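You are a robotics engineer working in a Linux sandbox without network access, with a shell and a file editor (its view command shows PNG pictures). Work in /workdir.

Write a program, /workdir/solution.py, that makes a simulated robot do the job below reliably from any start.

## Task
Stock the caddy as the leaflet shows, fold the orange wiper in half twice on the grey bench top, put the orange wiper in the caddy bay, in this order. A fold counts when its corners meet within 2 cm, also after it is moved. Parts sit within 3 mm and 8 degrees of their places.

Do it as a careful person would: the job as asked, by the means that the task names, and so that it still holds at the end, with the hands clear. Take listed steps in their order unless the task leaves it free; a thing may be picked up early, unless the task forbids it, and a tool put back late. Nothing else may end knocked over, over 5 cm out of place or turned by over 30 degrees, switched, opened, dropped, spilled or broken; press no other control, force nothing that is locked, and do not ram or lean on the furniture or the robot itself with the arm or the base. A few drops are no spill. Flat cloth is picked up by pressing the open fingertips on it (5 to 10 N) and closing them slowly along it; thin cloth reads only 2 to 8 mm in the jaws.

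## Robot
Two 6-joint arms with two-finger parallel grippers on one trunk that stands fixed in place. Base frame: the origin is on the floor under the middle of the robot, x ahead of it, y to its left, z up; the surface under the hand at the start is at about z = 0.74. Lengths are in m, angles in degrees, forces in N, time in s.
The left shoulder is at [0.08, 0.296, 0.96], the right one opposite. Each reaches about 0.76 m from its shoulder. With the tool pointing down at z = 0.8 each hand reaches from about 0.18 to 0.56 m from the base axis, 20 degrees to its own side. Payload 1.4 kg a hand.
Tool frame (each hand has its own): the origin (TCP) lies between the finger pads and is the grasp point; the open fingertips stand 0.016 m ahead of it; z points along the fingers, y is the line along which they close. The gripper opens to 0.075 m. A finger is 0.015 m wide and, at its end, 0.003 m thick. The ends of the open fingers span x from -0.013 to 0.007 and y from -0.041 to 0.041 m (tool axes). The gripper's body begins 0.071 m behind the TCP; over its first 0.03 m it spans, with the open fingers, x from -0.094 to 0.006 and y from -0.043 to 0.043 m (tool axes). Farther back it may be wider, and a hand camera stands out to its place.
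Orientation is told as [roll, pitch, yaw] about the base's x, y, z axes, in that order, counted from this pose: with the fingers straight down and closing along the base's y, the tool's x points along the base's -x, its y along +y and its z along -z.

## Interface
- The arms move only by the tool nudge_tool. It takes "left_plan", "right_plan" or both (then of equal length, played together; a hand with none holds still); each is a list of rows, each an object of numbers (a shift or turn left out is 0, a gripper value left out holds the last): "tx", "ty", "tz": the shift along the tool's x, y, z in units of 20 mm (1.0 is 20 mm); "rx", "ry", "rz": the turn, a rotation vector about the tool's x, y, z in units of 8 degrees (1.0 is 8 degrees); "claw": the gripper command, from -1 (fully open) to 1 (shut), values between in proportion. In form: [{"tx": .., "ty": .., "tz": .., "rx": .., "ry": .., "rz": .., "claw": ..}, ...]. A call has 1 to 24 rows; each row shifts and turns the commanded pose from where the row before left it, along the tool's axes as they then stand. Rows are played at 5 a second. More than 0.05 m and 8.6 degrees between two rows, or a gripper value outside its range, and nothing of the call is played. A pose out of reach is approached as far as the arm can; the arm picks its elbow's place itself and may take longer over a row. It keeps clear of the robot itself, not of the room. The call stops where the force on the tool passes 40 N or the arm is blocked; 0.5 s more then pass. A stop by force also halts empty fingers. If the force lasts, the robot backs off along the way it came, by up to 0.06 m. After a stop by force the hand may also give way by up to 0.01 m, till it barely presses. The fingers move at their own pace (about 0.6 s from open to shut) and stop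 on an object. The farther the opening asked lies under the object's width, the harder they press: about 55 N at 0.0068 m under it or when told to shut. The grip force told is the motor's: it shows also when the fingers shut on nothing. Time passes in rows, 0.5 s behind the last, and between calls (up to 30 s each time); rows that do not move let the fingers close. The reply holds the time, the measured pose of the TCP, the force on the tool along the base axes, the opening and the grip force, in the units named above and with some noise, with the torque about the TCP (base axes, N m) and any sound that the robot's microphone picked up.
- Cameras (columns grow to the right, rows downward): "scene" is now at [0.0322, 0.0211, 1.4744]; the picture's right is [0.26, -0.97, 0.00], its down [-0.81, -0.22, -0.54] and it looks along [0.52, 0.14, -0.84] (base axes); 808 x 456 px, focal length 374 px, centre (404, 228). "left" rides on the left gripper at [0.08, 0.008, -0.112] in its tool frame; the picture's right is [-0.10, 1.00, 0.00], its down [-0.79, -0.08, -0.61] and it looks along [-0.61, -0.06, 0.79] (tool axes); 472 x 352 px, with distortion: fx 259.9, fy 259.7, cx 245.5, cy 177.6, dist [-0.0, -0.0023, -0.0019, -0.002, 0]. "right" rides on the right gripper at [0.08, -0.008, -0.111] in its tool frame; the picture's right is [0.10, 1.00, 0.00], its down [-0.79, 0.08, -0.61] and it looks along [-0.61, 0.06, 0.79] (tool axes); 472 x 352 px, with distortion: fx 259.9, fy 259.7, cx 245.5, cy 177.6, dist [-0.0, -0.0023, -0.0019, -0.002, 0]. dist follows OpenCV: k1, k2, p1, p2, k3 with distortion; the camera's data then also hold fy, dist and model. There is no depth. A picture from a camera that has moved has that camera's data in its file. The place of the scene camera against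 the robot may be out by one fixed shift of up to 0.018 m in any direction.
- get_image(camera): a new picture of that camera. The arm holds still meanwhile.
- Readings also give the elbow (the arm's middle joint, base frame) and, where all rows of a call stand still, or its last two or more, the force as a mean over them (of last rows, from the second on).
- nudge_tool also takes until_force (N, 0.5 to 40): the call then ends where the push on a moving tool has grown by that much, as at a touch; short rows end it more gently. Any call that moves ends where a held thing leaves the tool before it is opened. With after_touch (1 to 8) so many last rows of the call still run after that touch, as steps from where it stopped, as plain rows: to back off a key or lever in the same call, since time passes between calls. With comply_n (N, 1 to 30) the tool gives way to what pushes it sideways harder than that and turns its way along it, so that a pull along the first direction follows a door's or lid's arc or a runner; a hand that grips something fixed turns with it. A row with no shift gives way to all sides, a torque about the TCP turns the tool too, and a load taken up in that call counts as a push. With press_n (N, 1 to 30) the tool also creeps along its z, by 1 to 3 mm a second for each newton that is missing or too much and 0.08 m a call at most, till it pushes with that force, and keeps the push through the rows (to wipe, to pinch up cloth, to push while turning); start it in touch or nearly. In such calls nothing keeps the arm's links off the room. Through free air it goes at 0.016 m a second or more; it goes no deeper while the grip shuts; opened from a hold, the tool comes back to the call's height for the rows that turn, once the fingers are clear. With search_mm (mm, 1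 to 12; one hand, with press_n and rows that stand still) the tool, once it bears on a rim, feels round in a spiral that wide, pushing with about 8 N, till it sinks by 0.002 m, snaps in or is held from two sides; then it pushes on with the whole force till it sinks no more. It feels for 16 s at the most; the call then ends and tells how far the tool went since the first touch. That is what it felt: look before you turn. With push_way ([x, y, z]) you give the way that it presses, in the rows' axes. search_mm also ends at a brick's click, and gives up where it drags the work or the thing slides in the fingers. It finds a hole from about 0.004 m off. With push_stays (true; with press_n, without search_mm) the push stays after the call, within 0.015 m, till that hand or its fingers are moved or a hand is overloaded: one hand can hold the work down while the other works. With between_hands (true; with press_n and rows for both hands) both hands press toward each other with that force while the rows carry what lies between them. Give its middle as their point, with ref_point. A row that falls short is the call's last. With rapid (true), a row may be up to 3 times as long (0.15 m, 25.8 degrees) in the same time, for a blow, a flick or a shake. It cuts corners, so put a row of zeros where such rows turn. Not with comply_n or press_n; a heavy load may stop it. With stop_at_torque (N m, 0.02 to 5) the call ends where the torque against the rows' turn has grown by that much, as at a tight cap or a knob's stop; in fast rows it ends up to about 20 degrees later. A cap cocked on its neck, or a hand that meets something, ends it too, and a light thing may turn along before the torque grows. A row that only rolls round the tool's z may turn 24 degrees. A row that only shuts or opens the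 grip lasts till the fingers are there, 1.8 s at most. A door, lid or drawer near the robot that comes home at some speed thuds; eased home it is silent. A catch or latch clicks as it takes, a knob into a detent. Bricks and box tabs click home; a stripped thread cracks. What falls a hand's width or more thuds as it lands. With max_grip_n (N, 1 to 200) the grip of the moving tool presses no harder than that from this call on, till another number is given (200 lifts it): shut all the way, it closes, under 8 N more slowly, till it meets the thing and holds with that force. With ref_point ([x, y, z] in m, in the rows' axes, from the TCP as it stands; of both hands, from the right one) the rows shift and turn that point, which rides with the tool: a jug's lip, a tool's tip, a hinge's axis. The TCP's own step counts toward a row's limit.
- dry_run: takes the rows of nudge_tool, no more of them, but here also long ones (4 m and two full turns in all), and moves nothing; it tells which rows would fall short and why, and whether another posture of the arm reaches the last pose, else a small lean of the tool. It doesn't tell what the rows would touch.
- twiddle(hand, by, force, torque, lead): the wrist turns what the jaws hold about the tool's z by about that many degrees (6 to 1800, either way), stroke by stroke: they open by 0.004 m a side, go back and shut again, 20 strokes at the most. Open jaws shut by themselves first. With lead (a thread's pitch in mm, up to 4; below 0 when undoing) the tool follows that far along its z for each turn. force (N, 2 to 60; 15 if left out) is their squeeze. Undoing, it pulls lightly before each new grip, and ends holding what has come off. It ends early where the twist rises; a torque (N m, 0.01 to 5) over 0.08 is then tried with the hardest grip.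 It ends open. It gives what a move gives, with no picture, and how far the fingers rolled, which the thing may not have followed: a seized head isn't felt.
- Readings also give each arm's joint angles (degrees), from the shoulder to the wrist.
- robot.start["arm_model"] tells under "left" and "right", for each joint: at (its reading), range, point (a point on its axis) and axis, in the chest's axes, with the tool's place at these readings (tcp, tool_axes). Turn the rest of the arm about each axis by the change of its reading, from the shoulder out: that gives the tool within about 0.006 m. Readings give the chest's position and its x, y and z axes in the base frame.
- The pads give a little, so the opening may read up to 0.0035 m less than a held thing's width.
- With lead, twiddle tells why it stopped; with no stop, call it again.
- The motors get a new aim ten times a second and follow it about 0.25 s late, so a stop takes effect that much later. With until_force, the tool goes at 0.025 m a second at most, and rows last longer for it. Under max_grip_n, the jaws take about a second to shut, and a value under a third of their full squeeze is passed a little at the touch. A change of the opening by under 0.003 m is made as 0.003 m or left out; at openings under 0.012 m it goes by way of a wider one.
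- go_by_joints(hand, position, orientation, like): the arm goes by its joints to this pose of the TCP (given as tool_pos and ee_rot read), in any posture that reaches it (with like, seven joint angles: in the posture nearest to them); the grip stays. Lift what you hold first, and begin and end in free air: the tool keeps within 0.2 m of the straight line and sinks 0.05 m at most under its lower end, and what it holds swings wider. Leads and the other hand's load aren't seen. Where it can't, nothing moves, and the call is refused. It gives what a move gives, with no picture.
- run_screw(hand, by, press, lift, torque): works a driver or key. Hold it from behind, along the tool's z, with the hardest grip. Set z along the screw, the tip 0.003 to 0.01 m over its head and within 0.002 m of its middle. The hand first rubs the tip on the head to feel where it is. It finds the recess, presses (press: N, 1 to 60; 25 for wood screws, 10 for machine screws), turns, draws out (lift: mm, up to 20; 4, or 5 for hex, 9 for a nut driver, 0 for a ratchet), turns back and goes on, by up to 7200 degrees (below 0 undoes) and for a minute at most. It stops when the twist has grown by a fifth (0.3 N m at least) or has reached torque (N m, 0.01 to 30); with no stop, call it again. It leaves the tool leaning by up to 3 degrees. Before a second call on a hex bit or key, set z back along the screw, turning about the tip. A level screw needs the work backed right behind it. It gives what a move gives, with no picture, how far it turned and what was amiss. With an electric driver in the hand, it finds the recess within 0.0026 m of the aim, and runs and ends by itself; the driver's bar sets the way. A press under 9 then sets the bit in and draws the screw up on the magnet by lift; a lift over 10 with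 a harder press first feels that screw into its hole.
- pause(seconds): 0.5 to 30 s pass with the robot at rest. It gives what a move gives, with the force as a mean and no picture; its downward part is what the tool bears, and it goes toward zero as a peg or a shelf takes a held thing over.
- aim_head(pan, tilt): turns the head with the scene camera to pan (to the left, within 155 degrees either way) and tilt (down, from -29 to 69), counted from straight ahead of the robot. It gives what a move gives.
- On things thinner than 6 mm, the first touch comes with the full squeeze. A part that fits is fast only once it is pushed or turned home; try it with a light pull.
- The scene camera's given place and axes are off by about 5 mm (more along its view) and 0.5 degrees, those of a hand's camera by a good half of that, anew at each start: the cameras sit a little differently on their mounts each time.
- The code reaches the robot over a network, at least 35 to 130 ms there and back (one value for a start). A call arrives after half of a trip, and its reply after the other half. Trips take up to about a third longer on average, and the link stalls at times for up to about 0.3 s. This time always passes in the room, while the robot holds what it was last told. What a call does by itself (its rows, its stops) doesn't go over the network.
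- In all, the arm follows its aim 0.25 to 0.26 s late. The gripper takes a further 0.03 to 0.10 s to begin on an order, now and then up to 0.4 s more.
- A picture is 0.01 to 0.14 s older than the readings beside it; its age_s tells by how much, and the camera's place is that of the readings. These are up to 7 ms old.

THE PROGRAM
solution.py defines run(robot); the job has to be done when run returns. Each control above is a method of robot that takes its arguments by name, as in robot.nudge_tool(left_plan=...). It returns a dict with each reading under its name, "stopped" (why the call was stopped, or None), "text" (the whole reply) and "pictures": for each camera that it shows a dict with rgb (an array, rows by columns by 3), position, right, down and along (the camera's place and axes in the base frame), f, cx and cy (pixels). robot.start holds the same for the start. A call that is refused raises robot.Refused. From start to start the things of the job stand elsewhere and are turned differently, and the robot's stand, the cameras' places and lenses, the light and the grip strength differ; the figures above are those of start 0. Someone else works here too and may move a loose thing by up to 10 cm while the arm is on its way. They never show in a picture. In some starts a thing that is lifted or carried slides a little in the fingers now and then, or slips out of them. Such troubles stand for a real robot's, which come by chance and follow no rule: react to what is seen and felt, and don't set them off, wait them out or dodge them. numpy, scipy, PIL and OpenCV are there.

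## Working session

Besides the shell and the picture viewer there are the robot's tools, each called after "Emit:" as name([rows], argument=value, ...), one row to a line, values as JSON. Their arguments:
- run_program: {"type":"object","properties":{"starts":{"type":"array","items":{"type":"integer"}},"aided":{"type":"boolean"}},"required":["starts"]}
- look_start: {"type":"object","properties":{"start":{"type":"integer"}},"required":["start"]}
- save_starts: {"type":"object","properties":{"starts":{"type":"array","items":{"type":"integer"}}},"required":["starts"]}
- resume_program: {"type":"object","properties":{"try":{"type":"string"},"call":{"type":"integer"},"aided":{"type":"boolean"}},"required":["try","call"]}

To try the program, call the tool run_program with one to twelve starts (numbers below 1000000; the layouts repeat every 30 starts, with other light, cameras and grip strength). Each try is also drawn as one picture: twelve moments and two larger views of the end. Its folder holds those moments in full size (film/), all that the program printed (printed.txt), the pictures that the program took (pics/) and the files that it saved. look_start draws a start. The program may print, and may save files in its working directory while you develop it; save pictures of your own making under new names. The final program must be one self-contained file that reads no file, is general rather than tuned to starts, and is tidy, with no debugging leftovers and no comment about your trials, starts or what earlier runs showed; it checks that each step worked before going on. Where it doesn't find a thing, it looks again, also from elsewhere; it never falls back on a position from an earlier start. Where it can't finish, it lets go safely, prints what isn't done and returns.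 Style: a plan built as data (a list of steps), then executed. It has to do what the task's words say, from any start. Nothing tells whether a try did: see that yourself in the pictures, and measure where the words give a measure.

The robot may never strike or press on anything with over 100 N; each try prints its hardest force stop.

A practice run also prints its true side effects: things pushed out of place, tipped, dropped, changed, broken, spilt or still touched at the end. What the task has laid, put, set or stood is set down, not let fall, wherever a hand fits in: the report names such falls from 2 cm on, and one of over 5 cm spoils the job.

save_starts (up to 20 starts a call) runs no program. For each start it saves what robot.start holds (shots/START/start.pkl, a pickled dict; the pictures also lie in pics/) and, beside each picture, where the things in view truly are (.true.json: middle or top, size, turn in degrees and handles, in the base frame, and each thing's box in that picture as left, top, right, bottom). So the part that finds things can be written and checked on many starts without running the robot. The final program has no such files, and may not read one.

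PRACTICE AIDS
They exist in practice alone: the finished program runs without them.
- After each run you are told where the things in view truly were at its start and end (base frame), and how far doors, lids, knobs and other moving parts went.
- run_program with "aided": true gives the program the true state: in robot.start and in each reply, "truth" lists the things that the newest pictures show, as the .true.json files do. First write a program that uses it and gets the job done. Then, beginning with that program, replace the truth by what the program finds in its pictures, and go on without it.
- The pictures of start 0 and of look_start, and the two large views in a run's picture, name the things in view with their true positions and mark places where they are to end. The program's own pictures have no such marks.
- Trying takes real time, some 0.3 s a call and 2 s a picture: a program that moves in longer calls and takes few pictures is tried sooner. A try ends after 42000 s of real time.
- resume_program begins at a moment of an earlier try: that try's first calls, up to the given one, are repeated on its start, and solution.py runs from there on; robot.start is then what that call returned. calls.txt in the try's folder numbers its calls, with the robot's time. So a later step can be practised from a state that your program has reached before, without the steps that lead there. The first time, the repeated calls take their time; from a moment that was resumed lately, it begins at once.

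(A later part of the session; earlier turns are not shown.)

```bash
cd /workdir/dev; X="offset\|touch\|strip" C=170 ./L.sh 030_start25 4 0.8 1 | head -70
```

```text
[c7 t234.2] clip 0.0019 [ 0.0067  0.0166 -0.002 ]
[c9 t235.2] lifted 0.0016
[c9 t235.2] wiper clip [[0.412, -0.071, 0.742], [0.434, -0.079, 0.741], [0.428, -0.371, 0.742], [0.419, -0.366, 0.741]] 0.5 0.776 sides [0.296 0.024 0.292 0.01 ]
[c16 t249.1] wiper flipped [[0.412, -0.071, 0.742], [0.432, -0.08, 0.741], [0.394, -0.158, 0.744], [0.292, -0.235, 0.745]] 0.28 0.779 sides [0.203 0.022 0.087 0.128]
[c24 t261.8] clip 0.0 [ 0.0052  0.0148 -0.0028]
[c26 t262.8] lifted 0.0
[c26 t262.8] wiper clip [[0.412, -0.071, 0.742], [0.431, -0.076, 0.742], [0.399, -0.15, 0.758], [0.297, -0.232, 0.749]] 0.28 0.78 sides [0.198 0.02  0.083 0.131]
[c27 t265.3] Traceback (most recent call last):
  File "solution.py", line 1627, in run
    try: _run(Rec(robot))
         ~~~~^^^^^^^^^^^^
  File "solution.py", line 1622, in run
    way=unit(at_height(K0-c[k],0)); hd,sg=clip(rig,room,h,c[k],way,0.030,0.008,3,z=c[k][2]+0.004); c=flip(rig,room,h,c[k],K0,hd,sg,0.022,0.085)
                                                                                                     ~~~~^^^^^^^^^^^^^^^^^^^^^^^^^^^^^^^^^^^^^^
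  File "solution.py", line 1612, in flip
    lead_wiper(rig,room,{h:np.r_[line(t,peak,4),line(peak,last+UP*0.035,4)]},{h:pe},step=0.02)
  File "solution.py", line 1459, in lead_wiper
    raise Trouble("the wiper slipped out of the fingers")
<run_path>.Trouble: the wiper slipped out of the fingers
```

View /workdir/view/v.png

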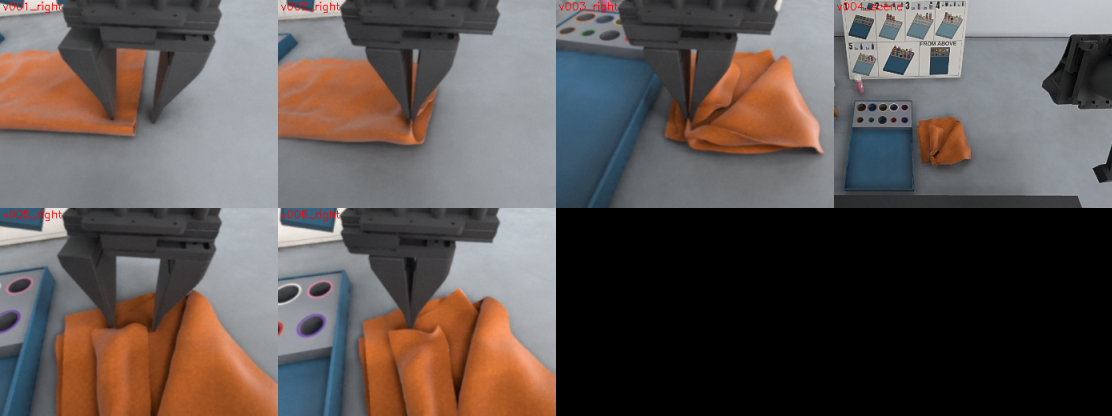

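```bash
cd /workdir; ls dev dev/src; wc -l dev/src/*.py dev/*.py; ls runs | tail -40
```

```text
dev:
L.sh
build.py
c1.py
c10.py
c11.py
c2.py
c3.py
c4.py
c5.py
c6.py
c7.py
c8.py
c8lib.py
c9.py
cal.pkl
calcache.pkl
cu.py
dbg.py
e1.py
e2.py
e3.py
explore.py
fit1.py
fit2.py
geo0.py
hand0.py
kin.py
lib.py
mont.py
mv.py
old_wiper.py
old_wiper2.py
p1.py
p1fit.py
parts0.py
parts1.py
src
tips0.py
trk.py
tu.py

dev/src:
00_head.py
10_arm.py
20_view.py
25_things.py
30_deck.py
35_parts.py
40_room.py
60_wiper.py
   106 dev/src/00_head.py
   263 dev/src/10_arm.py
   102 dev/src/20_view.py
   131 dev/src/25_things.py
   276 dev/src/30_deck.py
   201 dev/src/35_parts.py
   141 dev/src/40_room.py
   292 dev/src/60_wiper.py
    21 dev/build.py
    15 dev/c1.py
    56 dev/c10.py
    46 dev/c11.py
    43 dev/c2.py
    39 dev/c3.py
    71 dev/c4.py
    32 dev/c5.py
    49 dev/c6.py
    18 dev/c7.py
    36 dev/c8.py
    18 dev/c8lib.py
    27 dev/c9.py
    30 dev/cu.py
    60 dev/dbg.py
    12 dev/e1.py
    32 dev/e2.py
    17 dev/e3.py
    31 dev/explore.py
    33 dev/fit1.py
    36 dev/fit2.py
    36 dev/geo0.py
    22 dev/hand0.py
    69 dev/kin.py
  1578 dev/lib.py
    22 dev/mont.py
    13 dev/mv.py
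   149 dev/old_wiper.py
   194 dev/old_wiper2.py
    25 dev/p1.py
    24 dev/p1fit.py
    19 dev/parts0.py
    17 dev/parts1.py
    17 dev/tips0.py
    87 dev/trk.py
    21 dev/tu.py
  4527 total
007_start3
007_start5
007_start6
007_start9
008_start0
008_start3
009_start0
009_start3
010_start0
010_start10
010_start25
011_start0
011_start10
011_start25
011_start3
012_start0
012_start10
012_start25
012_start3
013_start0
013_start10
013_start25
013_start3
014_start25
015_start25
016_start25
017_start0
018_start25
019_start25
020_start25
021_start25
022_start25
023_start25
024_start25
025_start25
026_start25
027_start25
028_start25
029_start25
030_start25
```

```bash
cd /workdir/dev; cat src/00_head.py src/10_arm.py
```

```text
"""Stock the press care caddy, fold the orange wiper twice and lay it in the caddy's bay.

Lengths are in metres and angles in degrees unless a name says otherwise. A pose is a
4 x 4 matrix in the base frame. The arms' readings are some degrees off, so the program
first fits their errors to pictures of the caddy's deck and then works in corrected poses.
"""

from dataclasses import dataclass, field, replace
from functools import cached_property
from itertools import product

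import cv2
import numpy as np
from scipy import ndimage
from scipy.optimize import least_squares
from scipy.spatial.distance import cdist
from scipy.spatial.transform import Rotation

BENCH_Z = 0.74
UP = np.array([0.0, 0.0, 1.0])


class Trouble(Exception):
    """A step could not be done."""


# ---------------------------------------------------------------- poses


def pose_of(point, axes=np.eye(3)):
    pose = np.eye(4)
    pose[:3, :3], pose[:3, 3] = axes, point
    return pose


def small_motion(six):
    """The pose given by a shift and a rotation vector in radians."""
    return pose_of(six[:3], Rotation.from_rotvec(six[3:6]).as_matrix())


def turn_about_z(angle):
    return small_motion([0, 0, 0, 0, 0, np.radians(angle)])


def six_of(pose):
    return np.r_[pose[:3, 3], Rotation.from_matrix(pose[:3, :3]).as_rotvec()]


def between(start, end):
    """The end pose as seen from the start pose."""
    return np.linalg.solve(start, end)


def carry(pose, points):
    return np.asarray(points) @ pose[:3, :3].T + pose[:3, 3]


def shifted(pose, by):
    return pose_of(pose[:3, 3] + by, pose[:3, :3])


def blend(start, end, share):
    turn = Rotation.from_matrix(start[:3, :3].T @ end[:3, :3]).as_rotvec()
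    axes = start[:3, :3] @ Rotation.from_rotvec(turn * share).as_matrix()
    return pose_of(start[:3, 3] + share * (end[:3, 3] - start[:3, 3]), axes)


def gap(start, end):
    """Distance and angle between two poses."""
    six = six_of(between(start, end))
    return np.linalg.norm(six[:3]), np.degrees(np.linalg.norm(six[3:]))


def unit(vector):
    vector = np.asarray(vector, float)
    return vector / np.maximum(np.linalg.norm(vector, axis=-1, keepdims=True), 1e-12)


def level(heading):
    """The level unit vector with this heading."""
    angle = np.radians(heading)
    return np.stack([np.cos(angle), np.sin(angle), 0 * angle], -1)


def heading_of(vector):
    return np.degrees(np.arctan2(vector[..., 1], vector[..., 0]))


def wrapped(angle):
    return (angle + 180) % 360 - 180


def at_height(point, z):
    return np.array([point[0], point[1], z])


def tool_axes(heading, lean, roll=0.0):
    """Axes of a tool whose fingers lean from straight down toward a heading."""
    angles = np.stack(np.broadcast_arrays(roll, -np.asarray(lean), heading), -1)
    return Rotation.from_euler("xyz", angles, degrees=True).as_matrix() * [-1, 1, -1]


def tool_pose(point, heading, lean, roll=0.0):
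    return pose_of(point, tool_axes(heading, lean, roll))


# ---------------------------------------------------------------- the arms

SIDE = {"left": 1.0, "right": -1.0}
SHOULDER_OUT, UPPER_ARM, FOREARM, WRIST, HAND, TCP_ASIDE = 0.02, 0.264, 0.2522, 0.074, 0.1666, 0.044
FOREARM_BEND = np.radians(13.76)
JOINT_RANGE = np.array([[-148, 173], [-88, 118], [2, 175], [-88, 88], [2, 178], [-118, 118]], float)
FULL_OPENING = 0.075
FINGER_END = np.array([0.0, 0.0, 0.016])
CAMERA_PLACE = np.array([0.08, 0.0, -0.112])
# A finger from its tip up: z, the x of its sloping edge, its thickness.
FINGER_SHAPE = [(0.014, -0.010, 0.003), (0.005, -0.018, 0.004), (-0.005, -0.027, 0.005), (-0.015, -0.036, 0.007),
                (-0.027, -0.047, 0.012), (-0.040, -0.060, 0.017), (-0.057, -0.090, 0.023)]


def arm_root(hand):
    return np.array([0.06, 0.3 * SIDE[hand], 0.96])


def solve_arm(hand, points, axes):
    """Joint angles for tool points and axes, and the length that the arm has to spare."""
    side = SIDE[hand]
    tool_x, tool_z = axes[..., :, 0], axes[..., :, 2]
    wrist = points - TCP_ASIDE * tool_x - HAND * tool_z - arm_root(hand)
    swing = heading_of(wrist)
    out, across = level(swing), level(swing + 90)
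    pitch = np.arctan2((tool_z * out).sum(-1), tool_z[..., 2] + 0 * swing) % (2 * np.pi)
    far = (wrist * out).sum(-1) - WRIST * np.sin(pitch) - SHOULDER_OUT
    high = wrist[..., 2] - WRIST * np.cos(pitch)
    span = np.hypot(far, high)
    bend = np.arccos(np.clip((span**2 - UPPER_ARM**2 - FOREARM**2) / (2 * UPPER_ARM * FOREARM), -1, 1))
    shoulder = np.arctan2(far, high) - np.arctan2(FOREARM * np.sin(bend), UPPER_ARM + FOREARM * np.cos(bend))
    elbow = bend + FOREARM_BEND
    rest_x = np.cos(pitch)[..., None] * out - np.sin(pitch)[..., None] * UP
    twist = np.arctan2((np.cross(rest_x, tool_x) * tool_z).sum(-1), (rest_x * tool_x).sum(-1))
    sideways = np.pi / 2 + side * np.arcsin(np.clip((tool_z * across).sum(-1), -1, 1))
    angles = [-side * np.radians(swing), shoulder, elbow, pitch - shoulder - elbow, sideways, -side * twist]
    return np.degrees(np.stack(angles, -1)), UPPER_ARM + FOREARM - span


def in_reach(hand, points, axes, spare=0.012, room=4.0):
    angles, left_over = solve_arm(hand, points, axes)
    inside = (angles > JOINT_RANGE[:, 0] + room) & (angles < JOINT_RANGE[:, 1] - room)
    return inside.all(-1) & (left_over > spare)


def joints_at(hand, pose):
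    return solve_arm(hand, pose[:3, 3], pose[:3, :3])[0]


def arm_points(hand, angles):
    """The shoulder, the elbow and the two wrist points at these joint angles."""
    out = level(-SIDE[hand] * angles[..., :1])
    pitches = np.cumsum(np.radians(angles[..., 1:4]), -1) - [0, FOREARM_BEND, 0]
    links = (np.sin(pitches)[..., None] * out + np.cos(pitches)[..., None] * UP) * [[UPPER_ARM], [FOREARM], [WRIST]]
    return np.cumsum(np.concatenate([arm_root(hand) + SHOULDER_OUT * out, links], -2), -2)


def pose_at(hand, angles):
    side = SIDE[hand]
    points = arm_points(hand, angles)
    sideways, twist = np.radians(angles[4:])
    along, across = unit(points[3] - points[2]), level(90 - side * angles[0])
    tool_z = np.sin(sideways) * along - side * np.cos(sideways) * across
    rest_x = np.cross(across, along)
    tool_x = np.cos(twist) * rest_x - side * np.sin(twist) * np.cross(tool_z, rest_x)
    axes = np.stack([tool_x, np.cross(tool_z, tool_x), tool_z], 1)
    return pose_of(points[3] + HAND * tool_z + TCP_ASIDE * tool_x, axes)


def hand_balls(hand, opening):
    """Balls that fill the hand, in the tool's frame: rows of x, y, z and radius."""
    balls = []
    for z, far_x, thick in FINGER_SHAPE:
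        for x in np.linspace(0.007 - thick / 2, far_x + thick / 2, 2 + int((0.007 - far_x) / 0.014)):
            balls += [(x, side * (opening + thick) / 2, z, thick / 2) for side in (-1, 1)]
    balls += [(x, y, -0.076, 0.014) for x in (-0.082, -0.044, -0.006) for y in (-0.034, -0.011, 0.011, 0.034)]
    balls += [(-TCP_ASIDE, 0, z, 0.032) for z in (-0.11, -0.14, -0.17)]
    balls += [(x, 0.004 * SIDE[hand], -0.118, 0.008) for x in (0.005, 0.025, 0.045, 0.06)]
    return np.array(balls + [(0.084, 0.008 * SIDE[hand], -0.117, 0.019)])


def lowest_of(pose):
    """The height of the open hand's lowest point."""
    balls = hand_balls("left", FULL_OPENING)
    return (carry(pose, balls[:, :3])[:, 2] - balls[:, 3]).min()


def reading_error(hand, read, errors):
    """The motion that takes a pose as read to the real one.

    errors[:6] are joint offsets; errors[6:8] tell how far shoulder and wrist sag for each
    metre that their loads stand out.
    """
    angles = joints_at(hand, read)
    points = arm_points(hand, angles)
    out = (points - points[0]) @ level(-SIDE[hand] * angles[0])
    offsets = errors[:6].copy()
    offsets[1] += errors[6] * (out[1] + out[2] + out[3]) / 3
    offsets[3] += errors[7] * (out[3] - out[2])
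    return pose_at(hand, angles + offsets) @ np.linalg.inv(pose_at(hand, angles))


@dataclass
class Arm:
    """What is known of one arm: readings, last command, fitted errors."""

    hand: str
    errors: np.ndarray = field(default_factory=lambda: np.zeros(8))
    camera_error: np.ndarray = field(default_factory=lambda: np.eye(4))
    read: np.ndarray = None
    command: np.ndarray = None
    force: np.ndarray = None
    opening: float = FULL_OPENING

    def take(self, reply):
        roll, pitch, yaw = reply[f"{self.hand}_ee_rot"]
        self.read = tool_pose(reply[f"{self.hand}_tool_pos"], yaw, -pitch, roll)
        self.force = np.array(reply.get(f"{self.hand}_mean force", reply[f"{self.hand}_contact_force"]))
        self.opening = reply[f"{self.hand}_opening"]

    def real(self, read):
        return reading_error(self.hand, read, self.errors) @ read

    def as_read(self, real):
        read = real
        for _ in range(3):
            read = np.linalg.solve(reading_error(self.hand, read, self.errors), real)
        return read

    @property
    def pose(self):
        return self.real(self.read)

    @property
    def point(self):
        return self.pose[:3, 3]


def claw_for(opening):
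    return float(np.clip(1 - 2 * opening / FULL_OPENING, -1, 1))


def row_between(start, end):
    six = six_of(between(start, end))
    values = np.r_[six[:3] / 0.02, np.degrees(six[3:]) / 8]
    return dict(zip(("tx", "ty", "tz", "rx", "ry", "rz"), values.tolist()))


class Rig:
    """The robot, moved and read in corrected poses."""

    def __init__(self, robot):
        self.robot = robot
        self.arms = {hand: Arm(hand) for hand in SIDE}
        self.scene_error = np.eye(4)
        self.take(robot.start)
        for arm in self.arms.values():
            arm.command = arm.read

    def take(self, reply):
        for arm in self.arms.values():
            arm.take(reply)
        return reply

    def play(self, ways, step=0.04, opening=None, rest=0, **options):
        """Command hands through equally many poses as read; tells why it stopped, if it did."""
        commands = {hand: [self.arms[hand].command] for hand in ways}
        for goals in zip(*ways.values()):
            starts = [commands[hand][-1] for hand in ways]
            gaps = np.array([gap(start, goal) for start, goal in zip(starts, goals)])
            count = max(1, int(np.ceil((gaps / [step, min(8.0, 400 * step)]).max() - 1e-6)))
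            for hand, start, goal in zip(ways, starts, goals):
                commands[hand] += [blend(start, goal, (k + 1) / count) for k in range(count)]
        plans = {}
        for hand, poses in commands.items():
            poses += poses[-1:] * rest
            plans[hand] = [row_between(*pair) for pair in zip(poses, poses[1:])]
            if opening is not None:
                plans[hand][0]["claw"] = claw_for(opening)
        total = len(next(iter(plans.values())))
        for part in np.array_split(np.arange(total), -(-total // 24)):
            rows = {f"{hand}_plan": [plan[k] for k in part] for hand, plan in plans.items()}
            reply = self.take(self.robot.nudge_tool(**rows, **options))
            for hand in ways:
                arm = self.arms[hand]
                arm.command = commands[hand][part[-1] + 1]
                dbg_move(self, hand, reply, options)  #dbg
                if reply["stopped"] or "press_n" in options or gap(arm.command, arm.read)[0] > 0.02:
                    arm.command = arm.read
            if reply["stopped"]:
                return reply["stopped"]
        return None

    def move(self, hand, *poses, **options):
        return self.move_together({hand: poses}, **options)

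    def move_together(self, ways, **options):
        return self.play({hand: [self.arms[hand].as_read(pose) for pose in way] for hand, way in ways.items()},
                         **options)

    def push(self, hand, by, **options):
        """Shift the command, so that whatever the hand trails it by is kept."""
        return self.play({hand: [shifted(self.arms[hand].command, by)]}, **options)

    def lift_off(self, hands, height):
        """Rise after pressing, which leaves the commands at an unknown depth, and take them anew."""
        self.play({hand: [shifted(self.arms[hand].command, height * UP)] for hand in hands}, step=0.02)
        for hand in hands:
            self.arms[hand].command = self.arms[hand].read

    def settle(self, poses, within=0.001, tries=4):
        """Lead the commands past poses until friction lets the hands come to them."""
        goals = {hand: self.arms[hand].as_read(pose) for hand, pose in poses.items()}
        for _ in range(tries):
            ways = {hand: [self.arms[hand].command @ between(self.arms[hand].read, goal)]
                    for hand, goal in goals.items() if (np.array(gap(self.arms[hand].read, goal)) > (within, 0.7)).any()}
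            if ways:
                self.play(ways)

    def set_jaws(self, hand, opening, **options):
        self.push(hand, 0, opening=opening, **options)
        return self.arms[hand].opening

    def sweep(self, shifts, start, end, **options):
        """Move the fingers slowly between two openings while the hands shift; tells why it stopped."""
        count = max(1, int(abs(end - start) / 0.0035))
        plans = {}
        for hand, by in shifts.items():
            command = self.arms[hand].command
            row = row_between(command, shifted(command, by / count))
            rows = [{**row, "claw": claw_for(opening)} for opening in np.linspace(start, end, count + 1)[1:]]
            plans[f"{hand}_plan"] = [{}] * (3 if options else 0) + rows + [{}] * 2
        reply = self.take(self.robot.nudge_tool(**plans, **options))
        for hand, by in shifts.items():
            arm = self.arms[hand]
            arm.command = arm.read if options or reply["stopped"] else shifted(arm.command, by)
            dbg_move(self, hand, reply, {})  #dbg
        return reply["stopped"]

    def swing(self, goals, **options):
        """Take hands to poses by turning their joints evenly, never sinking below both ends."""
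        ways = {}
        for hand, goal in goals.items():
            arm = self.arms[hand]
            ends = arm.command, arm.as_read(goal)
            start, end = (joints_at(hand, pose) for pose in ends)
            way = [pose_at(hand, start + share * (end - start)) for share in (0.25, 0.5, 0.75)]
            floor = min(map(lowest_of, ends))
            ways[hand] = [shifted(pose, UP * max(0, floor - lowest_of(pose))) for pose in way] + [ends[1]]
        return self.play(ways, **options)

    def look(self, camera):
        view = View(self.robot.get_image(camera=camera)["pictures"][camera])
        if camera == "scene":
            view.pose = view.given @ self.scene_error
        else:
            arm = self.arms[camera]
            view.read, view.tool, view.opening = arm.read, arm.pose, arm.opening
            view.pose = reading_error(camera, arm.read, arm.errors) @ view.given @ arm.camera_error
        dbg_view(self, camera, view)  #dbg
        return view
```

```bash
cd /workdir/dev; cat src/40_room.py src/60_wiper.py
```

```text
# ---------------------------------------------------------------- keeping clear

# Balls along an arm: shares of shoulder, elbow and the two wrist points, and the radius.
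ARM_BALLS = np.array([(0, 1 - s, s, 0, 0.045) for s in np.linspace(0, 1, 6)] + [(0, 0, 0.3, 0.7, 0.042)])
TRUNK = (-0.3, -0.44, 0.84), (0.145, 0.44, 0.93)
TWEAKS = np.array(list(product(range(-70, 71, 10), range(-70, 71, 10), (-30, 0, 30))), float)


def other(hand):
    return "left" if hand == "right" else "right"


def box_distance(points, low, high):
    outside = np.maximum(np.subtract(low, points), points - high)
    return np.linalg.norm(np.maximum(outside, 0), axis=-1) + np.minimum(outside.max(-1), 0)


def arm_balls(hand, points, axes, opening):
    """Middles and radii of balls that fill hand and arm at these tool points and axes."""
    balls = hand_balls(hand, opening)
    joints = arm_points(hand, solve_arm(hand, points, axes)[0])
    middles = [points[..., None, :] + balls[:, :3] @ np.swapaxes(axes, -1, -2), ARM_BALLS[:, :4] @ joints]
    return np.concatenate(middles, -2), np.r_[balls[:, 3], ARM_BALLS[:, 4]]


def balls_at(hand, pose, opening=0.04):
    return arm_balls(hand, pose[:3, 3], pose[:3, :3], opening)


def balls_apart(balls, others):
    """The least gap between each of many sets of balls and one other set."""
    (middles, radii), (other_middles, other_radii) = balls, others
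    gaps = (cdist(middles.reshape(-1, 3), other_middles) - other_radii).min(1)
    return (gaps.reshape(middles.shape[:-1]) - radii).min(-1)


@dataclass
class Room:
    """What stands on and around the bench."""

    caddy: np.ndarray
    front: float
    wall: float
    leaflet: tuple
    parts: dict = field(default_factory=dict)

    def distance(self, points, but=None):
        """How far points are from everything other than the bench top."""
        local = carry(np.linalg.inv(self.caddy), points)
        outer = box_distance(local, np.r_[-CADDY_HALF, 0], np.r_[CADDY_HALF, DECK_Z])
        bay = box_distance(local - BAY_MIDDLE, (-BAY_HALF, -BAY_HALF, 0), (BAY_HALF, BAY_HALF, 2))
        gaps = [np.maximum(outer, -bay), self.wall - points[..., 1], box_distance(points, *self.leaflet),
                box_distance(points, *TRUNK)]
        return np.min(gaps + [part.distance(points) for kind, part in self.parts.items() if kind != but], 0)

    def clearance(self, balls, but=None):
        """The least gap that balls leave; the fingers' small ones may come down to the bench."""
        middles, radii = balls
        above = np.where(radii > 0.0075, middles[..., 2] - BENCH_Z, np.inf)
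        return (np.minimum(self.distance(middles, but), above) - radii).min(-1)


def crowding(gaps, wanted):
    """A cost that is nothing at the wanted gap and steep toward no gap."""
    return 30 * (np.maximum(wanted - gaps, 0) / wanted) ** 2 + 300 * (gaps < 0.15 * wanted)


def plan_track(room, hand, wishes, others, opening, free_end=True):
    """Poses that keep the wished fingertip places, turned as little as reach and clearance need.

    The first wish is where the hand is; others lists the other arm's balls at each wish.
    """
    turns = Rotation.from_rotvec(TWEAKS, degrees=True).as_matrix()
    changes = cdist(TWEAKS, TWEAKS, "sqeuclidean") / 20**2
    sizes = (TWEAKS**2).sum(1) / 35**2
    total, layers = np.where(sizes > 0, np.inf, 0), []
    for wish, beside in zip(wishes[1:], others[1:]):
        axes = turns @ wish[:3, :3]
        points = carry(wish, FINGER_END) - axes @ FINGER_END
        fits = in_reach(hand, points, axes, spare=0.012, room=6)
        costs = sizes + 2000 + 5000 * np.maximum(0.012 - solve_arm(hand, points, axes)[1], 0)
        if fits.any():
            balls = arm_balls(hand, points[fits], axes[fits], opening)
            costs[fits] = (sizes[fits] + crowding(room.clearance(balls), 0.02)
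                           + crowding(balls_apart(balls, beside), 0.05))
        through = total[:, None] + changes
        layers.append((through.argmin(0), points, axes))
        total = through.min(0) + costs
    choice, track = total.argmin() if free_end else sizes.argmin(), []
    dbg('track', hand, len(wishes), round(total[choice], 1))  #dbg
    for before, points, axes in reversed(layers):
        track.insert(0, pose_of(points[choice], axes[choice]))
        choice = before[choice]
    return track


def follow(rig, room, wishes, free_end=True, **options):
    """Lead one hand or both through equally many wished poses."""
    count = len(next(iter(wishes.values())))
    tracks = {hand: [arm.pose] + list(wishes.get(hand, [arm.pose] * count)) for hand, arm in rig.arms.items()}
    for hand in wishes:
        beside = [balls_at(other(hand), pose) for pose in tracks[other(hand)]]
        opening = max(rig.arms[hand].opening, options.get("opening") or 0)
        tracks[hand][1:] = plan_track(room, hand, tracks[hand], beside, opening, free_end)
    stopped = rig.move_together({hand: tracks[hand][1:] for hand in wishes}, **options)
    behind = max(gap(rig.arms[hand].pose, tracks[hand][-1])[0] for hand in wishes)
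    if stopped or behind > 0.04:
        raise Trouble(f"a move was cut short ({stopped or 'out of reach'})")


def heading_for(hand, pose):
    """The tool's heading if it were stood upright, counted from the way that its arm points."""
    x, z = pose[:3, 0], pose[:3, 2]
    radial = heading_of(pose[:3, 3] - arm_root(hand))
    return radial + wrapped(heading_of(-x - x[2] / (1 - z[2]) * (z - UP)) - radial)


def turning(hand, start, end, share):
    """Axes part of the way between two poses, going round by the side that the wrist allows."""
    first, last = heading_for(hand, start), heading_for(hand, end)
    untwisted = blend(start @ turn_about_z(first), end @ turn_about_z(last), share)
    return (untwisted @ turn_about_z(-first - share * (last - first)))[:3, :3]


def at_tip(tip, axes):
    return pose_of(tip - axes @ FINGER_END, axes)


def arch(hand, start, end, height, count=8):
    """Wished poses that rise to a height, cross over and come down."""
    first, last = carry(start, FINGER_END), carry(end, FINGER_END)
    tops = [at_height(tip, max(tip[2], height)) for tip in (first, last)]
    shares = np.linspace(0, 1, count - 1)
    return [at_tip(tops[0] + share * (tops[1] - tops[0]), turning(hand, start, end, share)) for share in shares] + [end]


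def travel(rig, room, goals, height=BENCH_Z + 0.13, **options):
    ways = {hand: arch(hand, rig.arms[hand].pose, goal, height) for hand, goal in goals.items()}
    follow(rig, room, ways, free_end=False, **options)


# ---------------------------------------------------------------- seeing the wiper

WIPER_SIDE = 0.30
WIPER_Z = BENCH_Z + 0.002
WIPER_CHART = Chart((0.10, -0.85), (0.90, 0.40), 0.001)


def wiper_cover(view):
    """For each pixel the share that the wiper takes up."""
    red, green, blue = np.moveaxis(view.smooth + 5, -1, 0)
    orange = (red > 2.0 * blue) & (red > 1.45 * green) & (green > 1.15 * blue)
    core = largest_patch(ndimage.binary_opening(orange, np.ones((5, 5))))
    if core.sum() < 250:
        raise Trouble("the wiper is not seen")
    warm = view.rgb[..., 0] - view.rgb[..., 2]
    usual = blurred(warm * core, 4) / np.maximum(blurred(core, 4), 1e-6)
    usual = np.where(ndimage.binary_dilation(core, iterations=12), usual, np.inf)
    return np.where(core, 1, np.clip(warm / np.maximum(usual, 0.5 * np.median(warm[core])), 0, 1)).astype(np.float32)


@dataclass
class Corner:
    """Where two straight stretches of an outline meet: their directions from there, their lengths."""

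    point: np.ndarray
    ways: np.ndarray
    lengths: np.ndarray
    blunt: float

    @property
    def angle(self):
        return np.degrees(np.arccos(self.ways[0] @ self.ways[1]))


def line_through(points):
    """The middle and direction of the line that fits points, and their greatest distance from it."""
    offsets = points - points.mean(0)
    way = np.linalg.svd(offsets, full_matrices=False)[2][0]
    return points.mean(0), way * np.sign(way @ offsets[-1]), np.abs(np.cross(offsets, way)[:, 2]).max()


class Outline:
    """The wiper's outline as if it all lay at one height, counter-clockwise from above."""

    def __init__(self, view, z=WIPER_Z):
        pixels = view.project(WIPER_CHART.points(z))
        self.seen = view.inside(pixels, 0)
        if view.tool is not None:
            self.seen &= ~cover(view, view.pose, (view.tool, view.opening), grow=3)(pixels)
        mask = (view.sample(pixels, blurred(wiper_cover(view), 0.5)) > 0.5) & self.seen
        self.mask = ndimage.binary_fill_holes(largest_patch(mask))
        if self.mask.sum() < 1000:
            raise Trouble("the wiper is not on the bench")
        border = cv2.findContours(self.mask.astype(np.uint8), cv2.RETR_EXTERNAL, cv2.CHAIN_APPROX_NONE)[0][0]
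        places = ndimage.gaussian_filter1d(WIPER_CHART.place(border[:, 0, ::-1]), 1.5, axis=0, mode="wrap")
        run = np.cumsum(np.linalg.norm(places - np.roll(places, 1, 0), axis=1))
        even = np.arange(0, run[-1], 0.001)
        self.points = np.c_[np.stack([np.interp(even, run, each) for each in places.T], 1), np.full(len(even), z)]
        self.sure = WIPER_CHART.read(ndimage.minimum_filter(self.seen, 7), self.points) > 0.5
        self.area = self.mask.sum() * WIPER_CHART.cell**2
        self.middle = at_height(WIPER_CHART.place(np.argwhere(self.mask).mean(0)), z)

    def farthest(self, heading):
        return self.points[(self.points @ level(heading)).argmax()]

    @cached_property
    def depth(self):
        return ndimage.distance_transform_edt(self.mask) * WIPER_CHART.cell

    @cached_property
    def corners(self):
        before, after = (unit(np.roll(self.points, shift, 0) - self.points) for shift in (20, -20))
        bend = np.degrees(np.arctan2(np.cross(-before, after)[:, 2], -(before * after).sum(1)))
        corners = []
        for index in np.flatnonzero((bend == ndimage.maximum_filter1d(bend, 41, mode="wrap")) & (bend > 45)):
            sides = [(index + way * np.arange(8, 320)) % len(bend) for way in (1, -1)]
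            if not all(self.sure[side[:25]].all() for side in sides):
                continue
            lengths = [max(n for n in range(20, 313, 4) if n == 20 or line_through(self.points[side[:n]])[2] < 0.004)
                       for side in sides]
            (a, a_way, _), (b, b_way, _) = (line_through(self.points[side[:min(n, 50)]]) for side, n in zip(sides, lengths))
            point = a + a_way * np.cross(b - a, b_way)[2] / np.cross(a_way, b_way)[2]
            corners.append(Corner(point, np.array([a_way, b_way]), (np.array(lengths) + 8) / 1000,
                                  np.linalg.norm(self.points - point, axis=1).min()))
        return corners

    def corner_near(self, point):
        near = [corner.point for corner in self.corners if np.linalg.norm((corner.point - point)[:2]) < 0.03]
        if not near:
            raise Trouble("a corner of the wiper is not where it was")
        return min(near, key=lambda corner: np.linalg.norm(corner - point))

    def offset_from(self, earlier, near):
        """By how much the cloth around a point is shifted against an earlier outline."""
        window, wider = (Chart(near - reach, near + reach, 0.001).points(0) for reach in (0.06, 0.075))
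        seen, now = (np.float32(WIPER_CHART.read(each, wider)) for each in (self.seen, self.mask))
        before = np.float32(2 * WIPER_CHART.read(earlier.mask, window) - 1)
        scores = cv2.matchTemplate((2 * now - 1) * seen, before, cv2.TM_CCORR)
        scores /= np.maximum(cv2.matchTemplate(seen, np.ones_like(before), cv2.TM_CCORR), 1)
        shifts = (np.moveaxis(np.indices(scores.shape), 0, -1) - (np.array(scores.shape) - 1) / 2) * 0.001
        best = np.unravel_index((scores - 100 * (shifts**2).sum(-1)).argmax(), scores.shape)
        dbg('offset', shifts[best], scores[best])  #dbg
        if scores[best] < 0.6:
            raise Trouble("the wiper has been moved")
        return at_height(shifts[best], 0)


# ---------------------------------------------------------------- handling the wiper

PINCH_OPENING = 0.036


@dataclass
class Pinch:
    """The place between the fingertips on the cloth, and the hand's heading."""

    place: np.ndarray
    heading: float
    opening: float = PINCH_OPENING
    cost: float = 0.0

    def moved(self, motion):
        return replace(self, place=carry(motion, self.place), heading=self.heading + heading_of(motion[:3, 0]))


def taking(start, turn, end):
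    """The level motion that takes one point to another and turns about it."""
    return pose_of(end) @ turn_about_z(turn) @ pose_of(-start)


def tip_of(pose):
    """The lowest point between the fingertips."""
    return carry(pose, FINGER_END + [np.clip(-0.1 * pose[2, 0], 0, 0.007), 0, 0])


def tips(rig, hands=SIDE):
    return {hand: tip_of(rig.arms[hand].pose) for hand in hands}


def pinch_poses(room, hand, pinch):
    """Poses with level jaws that put the fingertips on a pinch's place, each with its cost, best first."""
    leans = np.arange(-20, 56, 5.0)
    axes = tool_axes(pinch.heading, leans)
    points = pinch.place - axes @ FINGER_END - axes[:, :, 0] * np.clip(leans / 600, 0, 0.007)[:, None]
    fits = in_reach(hand, points, axes, spare=0.015, room=8) & in_reach(hand, points + 0.04 * UP, axes, room=6)
    twist = wrapped(pinch.heading - heading_of(pinch.place - arm_root(hand)))
    gaps = room.clearance(arm_balls(hand, points, axes, pinch.opening))
    costs = (leans / 25) ** 2 + (twist / 60) ** 2 + crowding(gaps, 0.015)
    return [(costs[k], pose_of(points[k], axes[k])) for k in np.argsort(costs) if fits[k] and costs[k] < 100]


def pinches_along(place, way, opening=PINCH_OPENING):
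    """Both pinches at a place whose jaws close along a direction."""
    return [Pinch(place, heading_of(way) + turn, opening) for turn in (-90, 90)]


def pinches_near(outline, point, way, inset=0.008):
    """For each heading the pinch nearest to a point that has both fingertips on the cloth.

    Those cost least that close along the given direction.
    """
    places = Chart(point - 0.06, point + 0.06, 0.002).points(WIPER_Z).reshape(-1, 3)
    pinches = []
    for heading in heading_of(way) + np.arange(-180, 180, 7.5):
        apart = level(heading + 90) * (PINCH_OPENING / 2 + 0.0015)
        inside = np.minimum(*(WIPER_CHART.read(outline.depth, places + side * apart) for side in (-1, 1)))
        costs = np.linalg.norm(places - point, axis=1) + 5 * np.maximum(inset - inside, 0)
        pinches.append(Pinch(places[costs.argmin()], heading, cost=costs.min() / 0.01 + 6 - 6 * abs(unit(apart) @ unit(way))))
    return pinches


@dataclass
class Hold:
    """A hand's pinch, its pose for taking it and its pose for laying the cloth down."""

    pinch: Pinch
    start: np.ndarray
    end: np.ndarray
    cost: float


def choose_holds(room, candidates, motion):
    """The cheapest hold for each hand that keeps the arms apart before and after a motion."""
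    options = {}
    for hand, pinches in candidates.items():
        holds = [Hold(pinch, start, end, pinch.cost + first + last) for pinch in pinches for (first, start), (last, end)
                 in product(*(pinch_poses(room, hand, each)[::2] for each in (pinch, pinch.moved(motion))))]
        options[hand] = sorted(holds, key=lambda hold: hold.cost)[:60]
    for holds in sorted(product(*options.values()), key=lambda holds: sum(hold.cost for hold in holds)):
        stages = zip(*([balls_at(hand, hold.start), balls_at(hand, hold.end)] for hand, hold in zip(options, holds)))
        if len(holds) == 1 or all(balls_apart(*stage) > 0.04 for stage in stages):
            dbg('chosen', [(round(h.cost, 1), round(h.pinch.heading), h.pinch.place, [round(np.degrees(np.arcsin(-q[2, 0]))) for q in (h.start, h.end)]) for h in holds])  #dbg
            return dict(zip(options, holds))
    raise Trouble("the hands cannot take the wiper where it lies")


def touch_down(rig, poses):
    """From just above these poses, lower the fingertips until they touch."""
    above = {hand: shifted(pose, 0.010 * UP) for hand, pose in poses.items()}
    rig.move_together({hand: [pose] for hand, pose in above.items()}, step=0.02)
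    rig.settle(above, within=0.0015, tries=3)
    for hand in poses:
        rig.push(hand, -0.03 * UP, step=0.005, until_force=3)
        dbg('touch', hand, tip_of(rig.arms[hand].pose) - tip_of(poses[hand]), rig.arms[hand].force)  #dbg


def take_holds(rig, room, holds, adjust, hover=0.04):
    """Press the fingertips on the cloth and close them along it; returns the jaws' openings.

    adjust(hand, outline) gives the motion that corrects a pinch by what the hand's camera sees.
    """
    opening = max(hold.pinch.opening for hold in holds.values())
    travel(rig, room, {hand: shifted(hold.start, hover * UP) for hand, hold in holds.items()}, opening=opening)
    poses = {hand: adjust(hand, Outline(rig.look(hand))) @ hold.start for hand, hold in holds.items()}
    touch_down(rig, poses)
    for hand in holds:
        arm = rig.arms[hand]
        for _ in range(3):
            if not rig.sweep({hand: np.zeros(3)}, arm.opening, 0, press_n=8, push_way=(-arm.read[2, :3]).tolist()):
                break
        dbg('pinched', hand, tip_of(rig.arms[hand].pose) - tip_of(poses[hand]), rig.arms[hand].force, rig.arms[hand].opening)  #dbg
        rig.look(hand)  #dbg
    rig.lift_off(holds, 0.045)
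    if min(rig.arms[hand].opening for hand in holds) < 0.0012:
        raise Trouble("the fingers did not catch the wiper")
    return {hand: rig.arms[hand].opening for hand in holds}


def lead_wiper(rig, room, tracks, ends=None, step=0.025, **options):
    """Lead fingertips along equally long lists of points while the hands turn toward end poses."""
    wishes = {}
    for hand, track in tracks.items():
        start = rig.arms[hand].pose
        shares = np.arange(1, len(track) + 1) / len(track)
        wishes[hand] = [at_tip(point, turning(hand, start, ends[hand] if ends else start, share))
                        for point, share in zip(track, shares)]
    follow(rig, room, wishes, step=step, **options)
    if any(rig.arms[hand].opening < 0.0008 for hand in tracks):
        raise Trouble("the wiper slipped out of the fingers")


def line(start, end, count):
    return np.linspace(start, end, count + 1)[1:]


def raise_wiper(rig, room, tops, ends):
    """Lift the held cloth off the bench and bring the fingertips to their tops."""
    starts = tips(rig, tops)
    first, last = (np.mean(list(each.values()), 0) for each in (starts, tops))
    shares = line(0, 1, 8)
    middles = first + (last - first) * np.c_[shares**2, shares**2, np.minimum(1.3 * shares, 1)]
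    tracks = {}
    for hand in tops:
        out, goal = starts[hand] - first, tops[hand] - last
        turns = heading_of(out) + wrapped(heading_of(goal) - heading_of(out)) * np.clip(2 * shares - 1, 0, 1)
        tracks[hand] = middles + level(turns) * line(np.linalg.norm(out), np.linalg.norm(goal), 8)[:, None]
    lead_wiper(rig, room, tracks, ends, step=0.03, rest=2)


def stretch(rig):
    """Part the hands until the cloth between them is taut; returns how far apart they are."""
    left, right = rig.arms["left"], rig.arms["right"]
    way = unit(left.point - right.point)
    slack = (right.force - left.force) @ way
    for _ in range(12):
        rig.play({hand: [shifted(arm.command, 0.006 * SIDE[hand] * way)] for hand, arm in rig.arms.items()}, rest=2)
        span = np.linalg.norm(np.subtract(*tips(rig).values()))
        dbg('span', round(span, 4), round((right.force - left.force) @ way, 1), round(slack, 1))  #dbg
        if (right.force - left.force) @ way > 4:
            break
    return span


def lay_wiper(rig, room, ends, toward, length, drag=0.08, taut=False):
    """Let the held cloth hang free, then draw it toward a heading while it sinks onto the bench."""
    lasts = {hand: tip_of(pose) for hand, pose in ends.items()}
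    rise = (length + 0.02) * UP - (length + drag) * level(toward)
    raise_wiper(rig, room, {hand: last + rise for hand, last in lasts.items()}, ends)
    if taut:
        across = lasts["left"] - lasts["right"]
        wider = unit(across) * stretch(rig) - across
        lasts = {hand: last + SIDE[hand] * wider / 2 for hand, last in lasts.items()}
    rig.look('scene'); W('hanging')  #dbg
    lead_wiper(rig, room, {hand: line(last + rise, last + 0.02 * UP, 8) for hand, last in lasts.items()}, ends)
    return {hand: shifted(pose, lasts[hand] - tip_of(pose)) for hand, pose in ends.items()}


def let_go(rig, room, hands, opening=0.03):
    rig.play({hand: [rig.arms[hand].command] for hand in hands}, opening=opening, rest=1)
    travel(rig, room, {hand: park_pose(hand) for hand in hands})
```

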